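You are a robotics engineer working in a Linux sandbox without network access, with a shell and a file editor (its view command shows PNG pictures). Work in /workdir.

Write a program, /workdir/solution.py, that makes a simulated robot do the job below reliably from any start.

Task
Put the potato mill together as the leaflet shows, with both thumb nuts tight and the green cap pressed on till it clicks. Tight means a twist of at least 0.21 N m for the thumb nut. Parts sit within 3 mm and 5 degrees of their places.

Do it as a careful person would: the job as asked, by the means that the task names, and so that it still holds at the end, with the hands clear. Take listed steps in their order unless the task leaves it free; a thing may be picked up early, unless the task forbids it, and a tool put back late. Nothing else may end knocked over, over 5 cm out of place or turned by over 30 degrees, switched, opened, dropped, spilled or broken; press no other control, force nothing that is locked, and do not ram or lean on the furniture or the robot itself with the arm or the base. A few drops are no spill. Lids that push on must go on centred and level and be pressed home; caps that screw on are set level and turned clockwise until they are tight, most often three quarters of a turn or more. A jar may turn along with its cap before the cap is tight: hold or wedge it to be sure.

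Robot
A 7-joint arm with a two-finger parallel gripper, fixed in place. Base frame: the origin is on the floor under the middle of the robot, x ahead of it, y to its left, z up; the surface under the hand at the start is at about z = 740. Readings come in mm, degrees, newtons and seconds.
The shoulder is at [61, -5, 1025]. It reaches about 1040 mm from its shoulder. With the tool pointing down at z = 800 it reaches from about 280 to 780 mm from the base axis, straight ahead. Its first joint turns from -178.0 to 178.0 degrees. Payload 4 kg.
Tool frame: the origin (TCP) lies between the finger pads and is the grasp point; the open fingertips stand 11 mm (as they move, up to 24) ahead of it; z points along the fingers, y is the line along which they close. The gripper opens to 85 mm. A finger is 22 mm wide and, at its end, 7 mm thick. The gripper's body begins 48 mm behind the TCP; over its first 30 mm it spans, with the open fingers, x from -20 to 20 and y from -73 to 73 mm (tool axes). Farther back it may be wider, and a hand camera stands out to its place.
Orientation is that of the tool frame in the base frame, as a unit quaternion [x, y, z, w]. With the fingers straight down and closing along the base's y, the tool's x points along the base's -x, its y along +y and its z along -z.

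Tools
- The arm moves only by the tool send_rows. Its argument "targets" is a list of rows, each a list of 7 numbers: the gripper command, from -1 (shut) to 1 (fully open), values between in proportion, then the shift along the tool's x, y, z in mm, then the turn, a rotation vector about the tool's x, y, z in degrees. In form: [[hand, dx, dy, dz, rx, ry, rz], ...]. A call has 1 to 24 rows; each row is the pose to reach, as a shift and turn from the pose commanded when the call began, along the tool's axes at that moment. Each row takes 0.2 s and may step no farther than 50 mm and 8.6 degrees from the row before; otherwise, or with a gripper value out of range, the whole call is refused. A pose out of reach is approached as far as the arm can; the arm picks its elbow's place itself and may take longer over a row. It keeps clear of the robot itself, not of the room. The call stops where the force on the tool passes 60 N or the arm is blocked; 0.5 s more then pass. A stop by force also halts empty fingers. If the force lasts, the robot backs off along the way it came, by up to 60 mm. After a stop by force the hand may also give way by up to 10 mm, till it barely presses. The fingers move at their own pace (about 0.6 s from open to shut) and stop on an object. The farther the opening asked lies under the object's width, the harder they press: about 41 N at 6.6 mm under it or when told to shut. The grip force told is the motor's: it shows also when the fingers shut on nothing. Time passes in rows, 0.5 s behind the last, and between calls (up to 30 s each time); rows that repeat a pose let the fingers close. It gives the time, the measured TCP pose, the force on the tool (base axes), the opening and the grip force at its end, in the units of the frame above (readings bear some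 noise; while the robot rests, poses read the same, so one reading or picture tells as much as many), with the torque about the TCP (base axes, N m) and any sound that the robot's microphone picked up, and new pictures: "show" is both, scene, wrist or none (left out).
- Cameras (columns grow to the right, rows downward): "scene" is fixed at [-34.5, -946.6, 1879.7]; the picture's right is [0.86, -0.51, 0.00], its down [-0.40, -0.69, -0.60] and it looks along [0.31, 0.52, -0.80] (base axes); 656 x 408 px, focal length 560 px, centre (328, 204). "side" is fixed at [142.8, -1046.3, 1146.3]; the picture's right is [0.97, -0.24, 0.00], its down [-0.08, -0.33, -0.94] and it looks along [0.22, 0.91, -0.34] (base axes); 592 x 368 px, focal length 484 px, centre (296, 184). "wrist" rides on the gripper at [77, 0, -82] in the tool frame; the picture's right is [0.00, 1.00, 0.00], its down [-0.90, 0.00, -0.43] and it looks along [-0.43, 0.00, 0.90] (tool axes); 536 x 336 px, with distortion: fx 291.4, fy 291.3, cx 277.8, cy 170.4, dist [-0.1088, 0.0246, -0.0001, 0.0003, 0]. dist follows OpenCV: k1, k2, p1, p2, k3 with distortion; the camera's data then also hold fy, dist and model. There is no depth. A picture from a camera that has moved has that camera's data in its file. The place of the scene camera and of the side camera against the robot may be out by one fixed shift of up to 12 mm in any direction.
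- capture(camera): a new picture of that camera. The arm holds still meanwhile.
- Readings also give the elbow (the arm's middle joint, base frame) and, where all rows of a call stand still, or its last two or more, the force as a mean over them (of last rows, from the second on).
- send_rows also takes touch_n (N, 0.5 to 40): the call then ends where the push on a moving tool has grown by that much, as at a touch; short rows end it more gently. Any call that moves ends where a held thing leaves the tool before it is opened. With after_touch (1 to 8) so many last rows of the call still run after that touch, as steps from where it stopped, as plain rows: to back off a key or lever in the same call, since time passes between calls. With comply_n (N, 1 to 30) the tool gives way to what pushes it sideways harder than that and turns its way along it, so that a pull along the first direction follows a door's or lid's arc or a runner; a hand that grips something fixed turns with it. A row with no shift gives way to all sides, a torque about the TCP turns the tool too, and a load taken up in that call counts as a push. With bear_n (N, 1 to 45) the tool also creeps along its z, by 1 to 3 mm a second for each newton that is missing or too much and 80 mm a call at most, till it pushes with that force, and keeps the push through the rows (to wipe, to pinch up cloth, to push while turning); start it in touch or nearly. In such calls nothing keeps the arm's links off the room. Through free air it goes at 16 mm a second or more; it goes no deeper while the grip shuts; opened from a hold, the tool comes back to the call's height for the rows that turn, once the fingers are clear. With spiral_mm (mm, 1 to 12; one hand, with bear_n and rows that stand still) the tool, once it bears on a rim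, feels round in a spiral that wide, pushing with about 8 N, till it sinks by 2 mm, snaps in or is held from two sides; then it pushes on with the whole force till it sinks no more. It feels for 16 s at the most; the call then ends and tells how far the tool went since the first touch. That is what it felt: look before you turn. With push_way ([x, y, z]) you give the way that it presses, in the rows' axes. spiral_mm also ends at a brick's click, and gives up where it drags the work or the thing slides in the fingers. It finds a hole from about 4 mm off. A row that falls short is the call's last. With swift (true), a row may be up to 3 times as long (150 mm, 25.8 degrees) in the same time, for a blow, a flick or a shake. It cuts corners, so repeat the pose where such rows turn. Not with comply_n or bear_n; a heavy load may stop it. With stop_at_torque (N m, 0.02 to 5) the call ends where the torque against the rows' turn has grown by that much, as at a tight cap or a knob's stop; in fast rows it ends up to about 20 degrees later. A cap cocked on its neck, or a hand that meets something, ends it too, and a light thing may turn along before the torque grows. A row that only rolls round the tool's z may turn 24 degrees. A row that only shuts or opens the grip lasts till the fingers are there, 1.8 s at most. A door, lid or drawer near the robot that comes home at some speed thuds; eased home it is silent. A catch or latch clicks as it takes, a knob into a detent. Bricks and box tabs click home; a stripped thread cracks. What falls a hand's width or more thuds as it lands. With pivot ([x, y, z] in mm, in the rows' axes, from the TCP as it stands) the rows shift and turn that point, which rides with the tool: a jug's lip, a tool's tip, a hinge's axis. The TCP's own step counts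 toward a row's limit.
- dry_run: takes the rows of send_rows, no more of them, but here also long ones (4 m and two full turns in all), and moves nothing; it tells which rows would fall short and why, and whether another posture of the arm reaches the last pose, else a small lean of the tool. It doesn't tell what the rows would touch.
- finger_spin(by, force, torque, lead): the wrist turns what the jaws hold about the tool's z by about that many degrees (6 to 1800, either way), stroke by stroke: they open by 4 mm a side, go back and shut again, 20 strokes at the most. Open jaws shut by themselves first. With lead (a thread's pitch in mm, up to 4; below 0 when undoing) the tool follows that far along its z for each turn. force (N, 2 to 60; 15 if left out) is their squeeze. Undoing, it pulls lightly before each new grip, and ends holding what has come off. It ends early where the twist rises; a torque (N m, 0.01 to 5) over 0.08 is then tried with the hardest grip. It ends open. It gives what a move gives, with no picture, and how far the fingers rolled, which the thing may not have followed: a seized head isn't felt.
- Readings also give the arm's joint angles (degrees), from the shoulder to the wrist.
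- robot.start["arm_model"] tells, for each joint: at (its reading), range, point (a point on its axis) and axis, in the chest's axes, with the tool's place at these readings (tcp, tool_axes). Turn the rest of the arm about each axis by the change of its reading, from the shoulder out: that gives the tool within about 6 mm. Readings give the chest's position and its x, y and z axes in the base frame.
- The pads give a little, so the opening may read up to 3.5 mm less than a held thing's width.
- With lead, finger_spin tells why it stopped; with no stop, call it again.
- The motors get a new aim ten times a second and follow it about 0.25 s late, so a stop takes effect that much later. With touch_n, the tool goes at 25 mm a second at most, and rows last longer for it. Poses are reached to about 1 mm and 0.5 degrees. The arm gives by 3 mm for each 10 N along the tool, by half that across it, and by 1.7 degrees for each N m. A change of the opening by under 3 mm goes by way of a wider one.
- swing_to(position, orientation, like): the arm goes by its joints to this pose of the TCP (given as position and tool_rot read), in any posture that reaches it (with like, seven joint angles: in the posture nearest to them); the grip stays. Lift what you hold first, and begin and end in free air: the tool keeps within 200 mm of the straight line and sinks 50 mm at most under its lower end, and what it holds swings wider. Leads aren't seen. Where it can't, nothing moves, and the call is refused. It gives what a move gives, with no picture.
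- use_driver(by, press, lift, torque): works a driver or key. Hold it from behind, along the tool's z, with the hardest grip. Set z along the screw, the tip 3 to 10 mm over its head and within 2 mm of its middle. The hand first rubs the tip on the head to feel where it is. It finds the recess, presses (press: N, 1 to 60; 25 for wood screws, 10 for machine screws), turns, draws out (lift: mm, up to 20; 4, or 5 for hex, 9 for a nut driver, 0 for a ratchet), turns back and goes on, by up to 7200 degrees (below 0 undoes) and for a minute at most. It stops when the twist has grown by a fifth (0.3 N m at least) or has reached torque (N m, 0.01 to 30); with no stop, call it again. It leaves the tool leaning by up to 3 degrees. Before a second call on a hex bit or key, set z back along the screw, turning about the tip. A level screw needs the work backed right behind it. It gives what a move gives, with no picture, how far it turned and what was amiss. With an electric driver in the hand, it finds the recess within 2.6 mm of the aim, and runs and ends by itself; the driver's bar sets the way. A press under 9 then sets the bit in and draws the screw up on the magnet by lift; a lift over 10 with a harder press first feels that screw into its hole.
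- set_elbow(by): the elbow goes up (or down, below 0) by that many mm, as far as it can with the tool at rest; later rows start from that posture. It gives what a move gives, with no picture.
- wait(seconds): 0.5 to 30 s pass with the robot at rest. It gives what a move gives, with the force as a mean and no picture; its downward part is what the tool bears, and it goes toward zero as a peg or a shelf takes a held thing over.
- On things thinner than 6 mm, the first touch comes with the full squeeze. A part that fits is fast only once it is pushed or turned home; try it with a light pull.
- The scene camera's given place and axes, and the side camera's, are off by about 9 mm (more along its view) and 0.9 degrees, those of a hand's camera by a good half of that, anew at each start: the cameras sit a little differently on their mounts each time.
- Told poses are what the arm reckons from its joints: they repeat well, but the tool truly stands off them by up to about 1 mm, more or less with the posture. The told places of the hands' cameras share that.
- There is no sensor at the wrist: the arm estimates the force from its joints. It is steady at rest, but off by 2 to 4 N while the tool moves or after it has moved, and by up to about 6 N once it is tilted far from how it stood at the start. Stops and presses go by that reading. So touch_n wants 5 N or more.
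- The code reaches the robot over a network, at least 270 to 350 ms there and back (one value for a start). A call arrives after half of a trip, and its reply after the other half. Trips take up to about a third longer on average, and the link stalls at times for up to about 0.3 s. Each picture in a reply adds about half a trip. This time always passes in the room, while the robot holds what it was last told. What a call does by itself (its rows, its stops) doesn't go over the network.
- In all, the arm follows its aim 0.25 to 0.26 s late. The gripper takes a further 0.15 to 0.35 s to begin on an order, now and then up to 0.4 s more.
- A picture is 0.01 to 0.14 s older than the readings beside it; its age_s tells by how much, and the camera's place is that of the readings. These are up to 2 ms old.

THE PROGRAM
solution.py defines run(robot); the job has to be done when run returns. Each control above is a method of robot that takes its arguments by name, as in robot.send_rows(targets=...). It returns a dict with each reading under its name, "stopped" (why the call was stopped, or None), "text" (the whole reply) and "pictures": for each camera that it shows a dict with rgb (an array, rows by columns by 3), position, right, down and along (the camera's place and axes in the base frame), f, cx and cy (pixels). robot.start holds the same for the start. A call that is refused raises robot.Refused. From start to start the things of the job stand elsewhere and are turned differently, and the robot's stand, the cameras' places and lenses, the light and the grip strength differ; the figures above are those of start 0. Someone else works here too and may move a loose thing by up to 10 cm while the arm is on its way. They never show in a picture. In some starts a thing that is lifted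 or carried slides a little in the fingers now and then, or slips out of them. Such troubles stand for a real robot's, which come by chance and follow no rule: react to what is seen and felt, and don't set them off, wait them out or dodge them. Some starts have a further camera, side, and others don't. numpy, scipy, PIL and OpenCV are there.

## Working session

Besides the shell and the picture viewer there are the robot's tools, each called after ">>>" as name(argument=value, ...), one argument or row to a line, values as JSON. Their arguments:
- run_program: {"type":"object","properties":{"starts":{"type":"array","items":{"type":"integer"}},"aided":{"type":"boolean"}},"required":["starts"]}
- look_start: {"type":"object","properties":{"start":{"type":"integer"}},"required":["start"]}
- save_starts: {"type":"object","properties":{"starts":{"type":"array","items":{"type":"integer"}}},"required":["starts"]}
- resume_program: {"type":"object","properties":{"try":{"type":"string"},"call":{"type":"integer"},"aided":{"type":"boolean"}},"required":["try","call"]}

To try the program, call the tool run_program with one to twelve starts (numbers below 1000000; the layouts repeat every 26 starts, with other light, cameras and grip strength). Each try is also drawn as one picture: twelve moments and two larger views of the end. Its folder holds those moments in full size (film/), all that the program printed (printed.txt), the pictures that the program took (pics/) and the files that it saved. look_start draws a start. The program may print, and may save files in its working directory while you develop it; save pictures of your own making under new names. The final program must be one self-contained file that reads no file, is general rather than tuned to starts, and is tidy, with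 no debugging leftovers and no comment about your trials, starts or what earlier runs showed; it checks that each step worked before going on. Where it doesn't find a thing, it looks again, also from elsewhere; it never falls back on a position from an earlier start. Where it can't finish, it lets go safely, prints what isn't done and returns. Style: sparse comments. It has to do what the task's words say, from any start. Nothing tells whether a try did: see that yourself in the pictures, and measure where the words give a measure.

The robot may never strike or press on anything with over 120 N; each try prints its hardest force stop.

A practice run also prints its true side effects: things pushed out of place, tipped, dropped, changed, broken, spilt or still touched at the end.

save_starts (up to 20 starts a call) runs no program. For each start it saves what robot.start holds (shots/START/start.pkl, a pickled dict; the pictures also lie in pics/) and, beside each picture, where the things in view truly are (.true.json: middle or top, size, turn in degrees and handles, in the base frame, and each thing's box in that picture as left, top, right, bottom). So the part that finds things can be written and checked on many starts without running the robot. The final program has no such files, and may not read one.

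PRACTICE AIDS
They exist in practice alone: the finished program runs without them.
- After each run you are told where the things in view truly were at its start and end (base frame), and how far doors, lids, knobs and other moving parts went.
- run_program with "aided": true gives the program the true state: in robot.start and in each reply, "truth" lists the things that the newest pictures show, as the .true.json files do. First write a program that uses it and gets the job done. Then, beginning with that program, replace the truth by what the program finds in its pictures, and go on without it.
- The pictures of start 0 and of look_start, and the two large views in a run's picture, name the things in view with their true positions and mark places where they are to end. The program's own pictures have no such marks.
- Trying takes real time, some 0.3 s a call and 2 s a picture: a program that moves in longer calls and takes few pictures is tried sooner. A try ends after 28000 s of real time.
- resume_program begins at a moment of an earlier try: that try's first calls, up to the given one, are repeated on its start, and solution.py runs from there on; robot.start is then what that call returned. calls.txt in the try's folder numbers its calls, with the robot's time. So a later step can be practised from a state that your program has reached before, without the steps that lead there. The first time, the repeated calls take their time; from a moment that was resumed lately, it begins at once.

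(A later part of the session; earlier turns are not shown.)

```bash
cd /workdir && wc -l src/*.py dev/*.py solution.py && cat build.sh && cat dev/run_dev.py
```

```text
   216 src/a_geom.py
   197 src/b_parts.py
   133 src/c_view.py
   245 src/d_plan.py
    97 src/e_arm.py
   179 src/f_find.py
   518 src/g_job.py
    26 dev/base0.py
    13 dev/cam0.py
    11 dev/data.py
    53 dev/exp1.py
    22 dev/findtest.py
    25 dev/handtest.py
    30 dev/hook.py
    12 dev/inhand.py
    24 dev/lay.py
    20 dev/lib.py
    30 dev/meas1.py
    80 dev/meas2.py
    11 dev/meas3.py
    50 dev/meas4.py
    51 dev/meas5.py
    16 dev/mont.py
    20 dev/plan_map.py
    25 dev/plantest.py
    14 dev/prep.py
    52 dev/run_aided.py
    53 dev/run_dev.py
    14 dev/run_survey.py
    17 dev/s2.py
     8 dev/show.py
    17 dev/state.py
     8 dev/sub.py
    12 dev/survey.py
    12 dev/t1.py
    12 dev/t2.py
    13 dev/world.py
  1681 solution.py
  4017 total
#!/bin/bash
# build.sh [extra dev files...] -> solution.py
cd /workdir; cat src/*.py "$@" > solution.py; python -m py_compile solution.py && wc -l solution.py
def error(job,thing):
    c=[t for t in job.arm.robot.truth if KINDS.get(t['name']) is thing.kind]
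    if not c: return ''
    m=apply(thing.T,thing.kind.height/2*Z) if thing.kind not in (LEAFLET,CRANK) else thing.middle(); t=min(c,key=lambda t:norm(m-t['centre']))
    return f"TRUE-est {np.round(t['centre']-m,1).tolist()} c {[int(x) for x in t['centre']]} yaw {t['yaw']}/{bearing(thing.T[:3,0]):.0f} tilt {t['tilt']}/{angle(thing.T[:3,2],Z):.1f}"
def dump(job):
    a=job.arm
    pickle.dump(dict(things=[(t.kind.name,t.T,t.placed) for t in job.things],steps=[job.things.index(s.thing) for s in job.steps if s.thing],outline=job.outline,mount=a.mount,bias=a.bias,hand=a.hand,t=a.reply['time_s'],p=a.reply['position']),open(f'state{a.robot.n:04d}.pkl','wb'))
    return round(a.reply['time_s'])
def restore(job):
    import glob
    a=job.arm; S=[(pickle.load(open(f,'rb')),f) for f in glob.glob('/workdir/runs/*/state*.pkl')]
    s,f=min((s for s in S if 'steps' in s[0]),key=lambda s:abs(s[0]['t']-a.reply['time_s'])+norm(np.array(s[0]['p'])-a.reply['position']))
    log('restored',f); K={k.name:k for k in KINDS.values()}
    for n,T,pl in s['things']:
        job.things.append(Thing(K[n],T)); job.things[-1].placed=pl
    for st,i in zip(job.steps,s['steps']): st.thing=job.things[i]; st.done=True
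    job.outline=s['outline']
    a.mount,a.bias,a.hand=s['mount'],s['bias'],s['hand']; a.note(a.reply); np.save('mount.npy',a.mount)
START=int(os.getcwd().split('start')[-1].split('_')[0])
def extra(job,path):
    if START in STRIP and job.steps[11].thing:
        for tq in (.55,.7,.9,1.2,1.6):
            o=job.arm.robot.finger_spin(by=90,force=15,torque=tq,lead=1.25); job.arm.note(o); log('STRIP',tq,o['wrist_torque'],[l for l in o['text'].split('\n') if l.startswith(('heard','fingers r','stopped'))])
def stress(job):
    a=job.arm; swing=a.swing; done=set(); rng=np.random.default_rng(START)
    def dropping(T):
        step=next(s for s in job.steps if not s.done)
        if a.loaded and step not in done and step.kind.name in DROP[START]:
            done.add(step); path=steps(a.T,T,40,7.5)[:22]; k=int(rng.integers(0,max(1,len(path)*2//3))); w=min(1,(a.width+12)/42.5-1)
            rows=[[w if k<=i<k+2 else -1,*map(float,M[:3,3]),*map(float,turn_of(M[:3,:3]))] for i,M in enumerate(inv(a.T)@path)]
            log('DROP',step.kind.name,k,len(path)); a.loaded=False; a.note(a.robot.send_rows(targets=rows,show='none')); a.set_fingers(0); raise Failed('it slipped out of the fingers')
        swing(T)
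    a.swing=dropping
def run(robot):
    import traceback
    robot=Spy(robot); job=Job(robot)
    if START in DROP: stress(job)
    try:
        if robot.start['time_s']>1: restore(job)
        else: job.survey(); job.clear_site()
        for step in job.steps[:LAST]:
            if not step.done:
                if START in DROP and step.kind is NUT: job.tighten=lambda step: setattr(step.thing,'T',shifted(step.thing.T,.5*Z))
                job.perform(step)
        log('DONE'); print('done')
    except Failed as e: log('FAILED',e,robot.n,dump(job)); print('failed',e)
    except Exception: log('CRASH',traceback.format_exc()); print('crash')
    job.withdraw()
    log('real',time.time()-robot.t0,'cpu',time.process_time(),'sim',job.arm.reply['time_s'])
LAST=99
STRIP=(14,)
DROP={4:('cream sleeve','thumb nut','cap','crank'),7:('thumb nut','cap','crank','brass collar'),8:('spindle','sieve disc','thumb nut','cap'),15:('bowl','hopper','bridge','spindle')}
```

```bash
cd /workdir && cat src/g_job.py
```

```text
# ---------------------------------------------------------------- knowing the table

# Kinds in the order in which they are looked for, the plainest first.
WAVES = [[BASE], [LEAFLET], [STAND], [BRIDGE], [SIEVE], [HOPPER], [BOWL], [CAP], [NUT, NUT, COLLAR], [CREAM, CREAM],
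         [BLACK, BLACK], [CRANK], [SPINDLE]]

# Camera stops round a place: bearing from straight out, distance of the aim and of the eye, height, last joint.
OVERHEAD = [(0, 0, 0, 470, 0), (180, 80, 130, 470, 0), (90, 200, 80, 470, -90), (270, 200, 80, 470, 90)]
RING = [(45, 320, 190, 430, 0), (90, 320, 190, 430, -90), (135, 320, 190, 430, -90), (180, 150, 90, 430, -100),
        (225, 320, 190, 430, 0), (270, 320, 190, 430, 90), (315, 320, 190, 430, 90), (0, 100, 60, 430, 100)]
OUTER = [(300, 450, 240, 420, 0), (250, 450, 260, 420, 0), (200, 350, 230, 420, 90), (160, 350, 230, 420, -90),
         (110, 450, 260, 420, 0), (60, 450, 240, 420, 0)]
CLOSE = [(100, 0, 140, 350, -60), (180, 0, 100, 370, 0), (260, 0, 140, 350, 60)]


class Table:
    """Where the things are, and the looking that it takes to know."""

    def __init__(self, arm):
        self.arm, self.things, self.outline = arm, [], None

    def one(self, kind):
        return next(t for t in self.things if t.kind is kind)

    def loose(self, kind):
        return [t for t in self.things if t.kind is kind and not t.placed]

    def missing(self, waves=WAVES):
        counts = collections.Counter(k for wave in waves for k in wave)
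        return list((counts - collections.Counter(t.kind for t in self.things)).elements())

    def tour(self, place, stops):
        place = np.r_[place[:2], TABLE]
        for side, aim, eye, height, twist in stops:
            way, room = rz(bearing(place - SHOULDER) + side) @ X, Room(self.things)
            T = self.arm.viewpoint(place + aim * way, place + eye * way + height * Z, twist, room)
            if T is not None:
                self.arm.travel(T, room)
                yield self.arm.look()

    def identify(self, search, least, waves=WAVES):
        for wave in waves:
            if self.missing([wave]):
                n = len(self.things)  # DEV
                search.find(self.missing([wave]), self.things, least)
                for t in self.things[n:]: log('found', t.kind.name, np.array([f[:2] for f in search.found if f[2] is t][0]), error(self, t))  # DEV

    def survey(self):
        """Finds the base, then everything round it, and calibrates the hand camera on what it sees."""
        arm, scene = self.arm, self.arm.robot.start["pictures"]["scene"]
        aim = scene["position"] + np.array(scene["along"]) * (TABLE - scene["position"][2]) / scene["along"][2]
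        arm.move(shifted(arm.T, max(0, TABLE + 330 - arm.T[2, 3]) * Z))
        arm.set_fingers(0)
        for view in self.tour(aim, OVERHEAD):
            if not Search([view], aim, 420).find([BASE], self.things, 10):
                break
        else:
            raise Failed("the base was not found")
        base = self.one(BASE)
        views = [view, *self.tour(base.middle(), RING)]
        arm.mount = calibrate(views, [base], arm.mount, (12, 8, 5, 3, 2))
        self.identify(Search(views, base.middle(), 620), 10)
        level = [t for t in self.things if t.kind is not LEAFLET and t.T[2, 2] > .9995]
        arm.mount = calibrate(views, level, arm.mount, (3, 2, 1.5, 1.2))
        log('mount', arm.mount[:3, 3], turn_of(arm.mount[:3, :3]), [k.name for k in self.missing()]); np.save('mount.npy', arm.mount)  # DEV
        if self.missing():
            self.identify(Search(views + list(self.tour(base.middle(), OUTER)), base.middle(), 660), 5)
        self.outline = np.vstack([t.cloud() for t in self.things if t.kind is not LEAFLET])

    def move_mill(self, T):
        """Takes T for the base's pose; what is mounted goes along."""
        change = T @ inv(self.one(BASE).T)
        for t in self.things:
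            if t.placed or t.kind is BASE:
                t.T = change @ t.T

    def review(self, place, stops, reach):
        """Takes new pictures round a place and brings the things there up to date. Returns their Search."""
        self.arm.set_fingers(0)
        search, base = Search(list(self.tour(place, stops)), place, reach), self.one(BASE)
        rest = [t for t in self.things if t is not base and not t.placed]
        before = base.T
        if not search.holds(base, self.things) and not search.find([BASE], rest, 5):
            base.T = min((rest[-1].T @ S for S in HALVES), key=lambda T: norm((T - before)[:3, :3]))
        now, base.T = base.T, before
        self.move_mill(now)
        log('base now', (now - before)[:3, 3], error(self, base))  # DEV
        self.things = [t for t in self.things if t.placed or not t.kind.grips or search.holds(t, self.things)]
        return search

    def seek(self, kind, search=None):
        """Looks for a lost part in the pictures at hand, then in new ones of the whole table."""
        for stops in (None, RING, OUTER + RING[::2]):
            if stops:
                search = self.review(self.one(BASE).middle(), stops, 660)
            if search:
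                self.identify(search, 7, WAVES[3:])
            if kind not in self.missing():
                return

    def refit(self, thing, views, leeway, reaches=(6, 4, 2.5, 1.5, 1.2), T=None, frame=np.eye(3)):
        """A thing's pose as the views show it, and how many of its edge points show and match."""
        others = thing.neighbours(self.things)
        T = fit(thing.shape, thing.T if T is None else T, views, leeway, reaches, others, frame)
        return T, sum(v.support(thing.shape, T, others) for v in views)


# ---------------------------------------------------------------- the job

class Step:
    """A part's seat on the base. It goes on over `mate`, may be let go up to `slide` above the seat,
    and stays `proud` of it until it is driven home."""

    def __init__(self, kind, x, z, mate=BASE, slide=0, proud=0):
        self.kind, self.seat, self.mate, self.slide, self.proud = kind, pose([x, 0, z]), mate, slide, proud
        self.thing, self.done = None, False


def leaflet_steps():
    return [Step(BLACK, POST, 18, slide=48), Step(BLACK, -POST, 18, slide=48), Step(BOWL, 0, 18), Step(HOPPER, 0, 78),
            Step(SIEVE, 0, 82), Step(SPINDLE, 0, 85, SIEVE), Step(CREAM, POST, 86), Step(CREAM, -POST, 86),
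            Step(COLLAR, 0, 113.3, SPINDLE), Step(BRIDGE, 0, 138), Step(NUT, POST, 150, proud=6.7),
            Step(NUT, -POST, 150, proud=6.7), Step(CRANK, 0, 154.5, SPINDLE), Step(CAP, 0, 168.5, SPINDLE, proud=3)]


TIGHT, PITCH = .4, 1.25


class Job(Table):
    def __init__(self, robot):
        super().__init__(Arm(robot))
        self.steps, self.plan, self.held = leaflet_steps(), None, None

    def goals(self, step):
        seat = self.one(BASE).T @ step.seat
        if step.mate is not BASE:
            mate = self.one(step.mate).T
            seat[:2, 3] = apply(mate, (seat[2, 3] - mate[2, 3]) * Z)[:2]
            if step.kind is CRANK:
                seat[:3, :3] = rz(bearing(mate[:3, 0]))
        return [seat @ S for S in (HALVES if step.kind is CRANK else step.kind.turns)]

    def entry(self, step):
        """How far over its seat a part first meets what it goes on."""
        if step.kind in (BOWL, SIEVE):
            return 8
        mate = self.one(SPINDLE if step.kind is BRIDGE else step.mate)
        return mate.T[2, 3] + mate.kind.height - self.one(BASE).T[2, 3] - step.seat[2, 3]

    def hover(self, step):
        """How far over its seat a part is held for a look."""
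        return max(self.entry(step), BASE.height - 30 * (step.mate is SIEVE) - step.seat[2, 3]) + 22

    def route(self, step, thing, room, shunned, spots, depth):
        """The cost of getting a part to its seat with up to `depth` stops on the table, and the moves for it."""
        plan = plan_transfer(thing, self.goals(step), self.hover(step), room, step.slide, shunned)
        best = (plan.cost, [plan]) if plan else (np.inf, [])
        for spot in spots if depth and best[0] > 22 else ():
            for first in plan_setting_down(thing, spot, room, shunned):
                if first.cost + 8 < best[0]:
                    cost, rest = self.route(step, Thing(step.kind, first.goal), room, (), [spot], depth - 1)
                    best = min(best, (first.cost + cost + 8, [first] + rest), key=lambda b: b[0])
            if best[0] < 45:
                break
        return best

    def choose(self, step, shunned):
        """The moves that bring the handiest part of a step's kind to its seat; none if there is no way."""
        rooms = {t: Room(self.things, t) for t in self.loose(step.kind)}
        for depth in range(4):
            routes = [self.route(step, t, room, shunned, depth and room.free_spots(step.kind, self.outline), depth)
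                      for t, room in rooms.items()]
            cost, moves = min(routes, key=lambda b: b[0])
            if cost < (np.inf if depth else 22):
                return moves
        return []

    def plan_aside(self, thing, planned=()):
        """The best move that takes a part to a free spot, clear also of the planned things."""
        spots = Room([*self.things, *planned], thing).free_spots(thing.kind, self.outline)
        plans = [p for spot in spots for p in plan_setting_down(thing, spot, Room(self.things, thing))]
        return min(plans, key=lambda p: p.cost, default=None)

    def plan_clearing(self, step):
        """A move that takes a part away before the growing mill walls it in, if one is needed."""
        base, index = self.one(BASE), self.steps.index(step)
        mill = [Thing(s.kind, base.T @ s.seat) for s in self.steps[:index]]
        later = [t for t in self.things if t.kind in [s.kind for s in self.steps[index:]] or not t.kind.grips]
        for thing in self.loose(step.kind):
            if norm((thing.middle() - base.middle())[:2]) < 250 and thing.upright():
                cost = hemmed(thing, later + mill)
                plan = cost > 24 and self.plan_aside(thing, mill)
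                if plan and plan.cost < cost - 10:
                    return plan

    def plan_freeing(self, kind, shunned):
        """A move that takes away a neighbour, if all parts of a kind are hemmed in and that helps."""
        cost, thing = min(((hemmed(t, self.things, shunned), t) for t in self.loose(kind)), key=lambda c: c[0])
        others = [t for t in self.things if t.kind.grips and not t.placed and t is not thing]
        for other in sorted(others, key=lambda t: norm(t.cloud() - thing.middle(), axis=1).min())[:3 * (cost > 32)]:
            if hemmed(thing, [t for t in self.things if t is not other]) < min(cost - 15, 45):
                plan = self.plan_aside(other)
                if plan and plan.cost < cost - 15:
                    return plan

    def pick(self):
        arm, thing, grip = self.arm, self.plan.thing, self.plan.grip
        thing.T = self.plan.start
        arm.set_fingers(grip.open)
        arm.travel(backed(thing.T @ grip.T, APPROACH), Room(self.things))
        seen, counts = self.refit(thing, [arm.look()], thing.leeway(4))
        moved = norm(apply(seen, grip.at) - apply(thing.T, grip.at))
        log('pick', thing.kind.name, 'lean', grip.lean, 'cost', self.plan.cost, 'support', share(counts), 'moved', moved, error(self, Thing(thing.kind, seen)))  # DEV
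        if share(counts) < .45 or moved > 7:
            raise Failed("it is not where it was")
        thing.T, T = seen, seen @ grip.T
        if arm.move(backed(T, 28), 16) or arm.move(T, 4, touch_n=9) and norm((arm.T - T)[:3, 3]) > 2:
            arm.move(backed(T, APPROACH), 16)
            raise Failed("the fingers met something")
        arm.set_fingers(0)
        log('width', arm.width, grip.width)  # DEV
        if arm.width < 1.5 or not -5 < arm.width - grip.width < 4:
            self.let_go()
            raise Failed("the grip missed it")
        self.held = inv(arm.T) @ thing.T
        self.held[1, 3] -= apply(self.held, grip.at)[1]
        arm.loaded = True
        arm.move(shifted(arm.T, 35 * Z), 9)

    def let_go(self):
        self.arm.set_fingers(self.plan.grip.open)
        self.arm.move(backed(self.arm.T, 20), 8)
        self.arm.move(backed(self.arm.T, APPROACH - 20), 16)

    def check_grip(self, view):
        """Finds where the part sits in the fingers now; returns the share of its edges that show there."""
        thing, tool = self.plan.thing, self.arm.T
        thing.T, across = tool @ self.held, tool[:3, 1]
        ahead = unit(np.cross(Z, across))
        down, sag = np.cross(ahead, across), 1 if thing.kind in (BOWL, HOPPER) else .3
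        frame, leeway = np.c_[ahead, across, down], [.3 * sag + .15, .7, .4, sag, .25, sag]
        fits = [self.refit(thing, [view], leeway, frame=frame)]
        if share(fits[0][1]) < .85:
            pivot = pose(apply(thing.T, self.plan.grip.at))
            swung = [pivot @ pose(6 * down, turn(a * across)) @ inv(pivot) @ thing.T for a in range(-24, 25, 3)]
            ranked = scan(thing.shape, swung, [(view, blurred(edge_field(view), 2))], np.array([down, .15 * ahead]), 10, 1)
            starts = [shifted(thing.T, d * down) for d in range(2, 15, 2)] + [r[1] for r in ranked[:2]]
            fits += [self.refit(thing, [view], leeway, (3, 2, 1.2), start, frame) for start in starts]
        T, counts = max(fits, key=lambda f: share(f[1]) + .08 * (f is fits[0])
                        - .02 * abs(turn_of(f[0][:3, :3] @ thing.T[:3, :3].T) @ across))
        log('in hand', share(fits[0][1]), share(counts), 'shift', (inv(tool) @ T - self.held)[:3, 3], 'turn', turn_of((inv(tool) @ T @ inv(self.held))[:3, :3]), error(self, Thing(thing.kind, T)))  # DEV
        if share(counts) > .3:
            thing.T, self.held = T, inv(tool) @ T
        return share(counts)

    def carry(self, T):
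        thing = self.plan.thing
        self.arm.travel(T, Room(self.things, thing), Thing(thing.kind, self.held))

    def lay(self, goal):
        """Sets the held part down on the table."""
        arm = self.arm
        self.carry(shifted(goal @ inv(self.held), 35 * Z))
        self.check_grip(arm.look())
        T = goal @ inv(self.held)
        if not arm.move(shifted(T, 8 * Z), 5, touch_n=10):
            arm.move(shifted(T, -Z), 1.5, touch_n=8)
        self.plan.thing.T = goal
        self.let_go()

    def aim(self, step, goal, views):
        """Takes a picture of the held part over its place; returns the goal, made exact."""
        views.append(self.arm.look())
        if self.check_grip(views[-1]) <= .3:
            raise Failed("it does not show in the fingers")
        mate, thing = self.one(step.mate), self.plan.thing
        views[-1].blockers.append((thing.shape, thing.T))
        leeway = {BASE: [2, 2, .7, .15, .15, 1], SIEVE: [1, 1, 0, 0, 0, 0], SPINDLE: [1, 1, 0, .7, .7, 4]}[step.mate]
        T, counts = self.refit(mate, views, leeway)
        log('mate', counts, (T - mate.T)[:3, 3], turn_of(T[:3, :3] @ mate.T[:3, :3].T), error(self, Thing(mate.kind, T)))  # DEV
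        if counts[0] > 60 and share(counts) < .45:
            raise Failed("its place is not where it was")
        if counts[0] > 25 and step.mate is BASE:
            self.move_mill(T)
        elif counts[0] > 25:
            mate.T = T
        goal = min(self.goals(step), key=lambda G: norm(G - goal))
        release = shifted(goal @ inv(self.held), self.plan.release * Z)
        if posture(release) is None or Room(self.things, thing).gap(release, self.arm.width) < -1:
            raise Failed("it has slid too far in the fingers")
        return goal

    def lower(self, T, rise, end):
        """Feels the part on from `rise` over the tool pose T; returns how far it stays above `end`."""
        self.arm.move(shifted(T, (rise + 4) * Z), 4)
        stages = [(max(rise - 7, end), 1.6, 10), (end + 6, 5, 18), (end, 2, 12)]
        for height, step, touch in stages:
            if self.arm.T[2, 3] - T[2, 3] > height + 1 and self.arm.move(shifted(T, height * Z), step, touch_n=touch):
                break
        return self.arm.T[2, 3] - T[2, 3] - end

    def put(self, step):
        arm, goal, views = self.arm, self.plan.goal, []
        rise, hover = self.entry(step), self.hover(step)
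        over = shifted(goal @ inv(self.held), hover * Z)
        ahead = unit(over[:3, 0] * [1, 1, 0])
        asides = [-22 * ahead] if step.kind.shape.radius < 40 else [30 * over[:3, 1]] * (step.kind is CRANK)
        self.carry(next((P for P in (shifted(over, d) for d in asides) if posture(P) is not None), over))
        goal = self.aim(step, goal, views)
        if rise + 30 < hover or step.kind is CRANK:
            arm.move(shifted(goal @ inv(self.held), hover * Z), 12)
        for nudge in (0, 0, 1.3, -1.3):
            arm.move(shifted(goal @ inv(self.held), (rise + 12) * Z), 12)
            goal = self.aim(step, goal, views)
            tried = nudged(goal, np.r_[nudge * ahead, 0, 0, 2 * nudge * (step.kind is CRANK)])
            left = self.lower(tried @ inv(self.held), rise, max(self.plan.release, step.proud))
            log('down left', left, 'rise', rise, (arm.T - tried @ inv(self.held))[:2, 3], arm.reply['force'])  # DEV
            if left < np.clip((rise - step.proud) / 2.5, 2.7, 6):
                break
            arm.move(shifted(arm.T, (goal[2, 3] + rise + 12 - (arm.T @ self.held)[2, 3]) * Z), 6)
        else:
            arm.move(shifted(arm.T, (hover - rise - 12) * Z), 12)
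            raise Failed("it does not go on")
        if step.kind is CAP:
            self.press(30)
        self.let_go()
        thing = self.plan.thing
        thing.T = shifted(goal, step.proud * (step.kind is NUT) * Z)
        if not self.shows_seated(thing):
            raise Failed("it does not show in its place")
        thing.placed, step.thing = True, thing

    def shows_seated(self, thing):
        T, counts = self.refit(thing, [self.arm.look()], [1, 1, 0, 0, 0, 2 * (thing.kind.turns is not ROUND)], (3, 2, 1.2))
        log('placed', share(counts), (T - thing.T)[:3, 3], error(self, Thing(thing.kind, T)))  # DEV
        if share(counts) < .42 or norm((T - thing.T)[:3, 3]) > 2.5:
            return False
        if thing.kind in (SIEVE, SPINDLE):
            thing.T = T
        return True

    def recover(self, step):
        """After trouble: puts back what is held, and finds out where the part and the mill are now.

        `step` is given if the part was on its way to its seat, where it may have ended up after all.
        """
        arm, thing = self.arm, self.plan.thing
        spot = thing.middle() if self.held is None else arm.T[:3, 3]
        if arm.loaded:
            try:
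                self.lay(self.plan.start)
                self.review(spot, CLOSE, 260)
                return
            except Failed:
                if arm.loaded:
                    raise
                spot = arm.T[:3, 3]
        if arm.T[2, 3] < TABLE + 200:
            arm.move(shifted(arm.T, 40 * Z), 12)
        self.things = [t for t in self.things if t is not thing]
        search = self.review(spot, CLOSE, 260)
        if step and self.held is not None:
            goal = min(self.goals(step), key=lambda G: norm(G - self.plan.goal))
            thing.T = seat = shifted(goal, step.proud * (step.kind is NUT) * Z)
            views = [v for v in search.views if v.inside(v.pixels(thing.middle()))]
            if views:
                thing.T = self.refit(thing, views, [1, 1, 1, 0, 0, 3 * (step.kind.turns is not ROUND)], (2.5, 1.5, 1.2))[0]
                log('seated?', (thing.T - seat)[:3, 3], share(search.judge(thing, views, self.things)))  # DEV
                if share(search.judge(thing, views, self.things)) > .6 and norm((thing.T - seat)[:3, 3]) < 3:
                    thing.placed, step.thing = True, thing
                    self.things.append(thing)
                    return
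        self.seek(thing.kind, search)

    def mount(self, step):
        shunned = []
        for _ in range(12):
            if not self.loose(step.kind):
                self.seek(step.kind)
            if not self.loose(step.kind):
                raise Failed("it was not found")
            freeing = self.plan_freeing(step.kind, shunned)
            moves = [freeing] if freeing else self.choose(step, shunned)
            if not moves:
                raise Failed("no grip was found for it")
            log('plan', [(m.thing.kind.name, round(m.grip.lean), round(m.cost)) for m in moves], moves[0].release)  # DEV
            self.attempt(moves[0], shunned, step if len(moves) == 1 and not freeing else None)
            if step.thing:
                return
        raise Failed("it would not go into its place")

    def attempt(self, plan, shunned, step=None):
        """Carries out a move, to the step's seat if one is given and else to the table."""
        self.plan, self.held = plan, None
        try:
            self.pick()
            if step:
                self.put(step)
            else:
                self.lay(plan.goal)
        except Failed as why:
            print(f"{plan.thing.kind.name}: {why}")
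            log('TROUBLE', why)  # DEV
            if self.held is None or self.arm.loaded:
                shunned.append(plan.start @ plan.grip.T)
            self.recover(step)

    def clear_site(self):
        for step in self.steps[2:]:
            for _ in range(3):
                plan = self.plan_clearing(step)
                if plan is None:
                    break
                log('clearing', step.kind.name, plan.cost, plan.goal[:3, 3])  # DEV
                self.attempt(plan, [])

    def press(self, force):
        self.arm.send([self.arm.T] * 8, bear_n=force, push_way=(-self.arm.T[2, :3]).tolist())

    def click(self, cap):
        """Presses the cap with the shut fingertips unless it has clicked already."""
        arm = self.arm
        for force in (32, 44):
            if "snap" in arm.heard or "click" in arm.heard:
                return
            tips = [cap.T @ S @ Grip(CAP.height * Z, 0, 0, lean).T for S in ROUND for lean in LEANS[:3]]
            T = min(tips, key=lambda T: strain(T) + 10 * (1 + T[2, 2]) ** .5)
            arm.set_fingers(0)
            arm.travel(shifted(T, 25 * Z), Room(self.things))
            arm.move(shifted(T, -6 * Z), 3, touch_n=8)
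            self.press(force)
            arm.move(shifted(T, 40 * Z), 10)
        if not ("snap" in arm.heard or "click" in arm.heard):
            raise Failed("it did not click")

    def spin(self, T):
        """Turns a nut from straight above for a while; returns whether it has got tight."""
        arm = self.arm
        arm.move(pose(T[:3, 3], align(arm.T[:3, 2], T[:3, 2]) @ arm.T[:3, :3]), 3, touch_n=10)
        arm.note(arm.robot.finger_spin(by=1800, force=15, torque=TIGHT, lead=PITCH))
        return "torque asked" in arm.reply["text"]

    def wind(self, grip, path, degrees):
        """Turns a nut with the hand leaning, in soft strokes and then a slow, hard one; returns whether it is tight."""
        arm = self.arm
        arm.move(path[0], 3, touch_n=10)
        for _ in range(int(degrees / (8 * len(path) - 8))):
            arm.set_fingers(grip.width - 3)
            stopped = arm.send(path[1:], path[0])
            arm.set_fingers(grip.open)
            if stopped or arm.send(path[-2::-1], path[-1]):
                arm.send(path[min(range(len(path)), key=lambda i: norm((path[i] - arm.T)[:3, :3]))::-1])
        arm.set_fingers(0)
        stopped = arm.move(path[3], spin=1.2, stop_at_torque=TIGHT)
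        arm.set_fingers(grip.open)
        return "torque" in (stopped or "")

    def tighten(self, step):
        arm, nut = self.arm, step.thing
        nut.T = self.goals(step)[0]
        grip, path = plan_stroke(nut, Room(self.things, nut))
        log('stroke', grip.lean, len(path), posture(path[0]), posture(path[-1]))  # DEV
        for attempt in range(3):
            arm.set_fingers(grip.open)
            arm.travel(backed(path[0], 45), Room(self.things))
            if arm.move(shifted(path[0], 4 * Z), 5, touch_n=10):
                raise Failed("the fingers met something")
            tight = any(self.wind(grip, path, 250 if attempt or i else 2000) if grip.lean
                        else self.spin(shifted(path[0], 3 * Z)) for i in range(7))
            extra(self, path)  # DEV
            arm.set_fingers(grip.open)
            arm.move(backed(arm.T, APPROACH), 12)
            if tight and self.shows_seated(nut):
                return
        raise Failed("it is not tight on the bridge")

    def perform(self, step):
        log('=====', step.kind.name, self.arm.robot.n, dump(self))  # DEV
        self.arm.heard = ""
        self.mount(step)
        if step.kind is NUT:
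            self.tighten(step)
        if step.kind is CAP:
            self.click(step.thing)
        step.done = True

    def withdraw(self):
        """Sets down what is still held, and takes the hand up and away."""
        arm = self.arm
        if arm.loaded:
            try:
                self.lay(self.plan.start)
            except Failed:
                if arm.loaded:
                    arm.move(shifted(arm.T, (TABLE - arm.T[2, 3]) * Z), 5, touch_n=8)
                    self.let_go()
        elif arm.width > 1 and arm.hand < 0:
            arm.set_fingers(arm.width + 10)
        arm.move(shifted(arm.T, max(0, TABLE + 310 - arm.T[2, 3]) * Z), 20)


def run(robot):
    job = Job(robot)
    try:
        job.survey()
        job.clear_site()
        for step in job.steps:
            job.perform(step)
        print("The mill is put together: both nuts are tight and the cap has clicked.")
    except (Failed, robot.Refused) as why:
        left = [step.kind.name for step in job.steps if not step.done]
        print(f"Stopped at the {left[0]}: {why}. Not done: {', '.join(left)}.")
    try:
        job.withdraw()
    except Failed as why:
        print(f"The hand could not be taken clear: {why}")
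```

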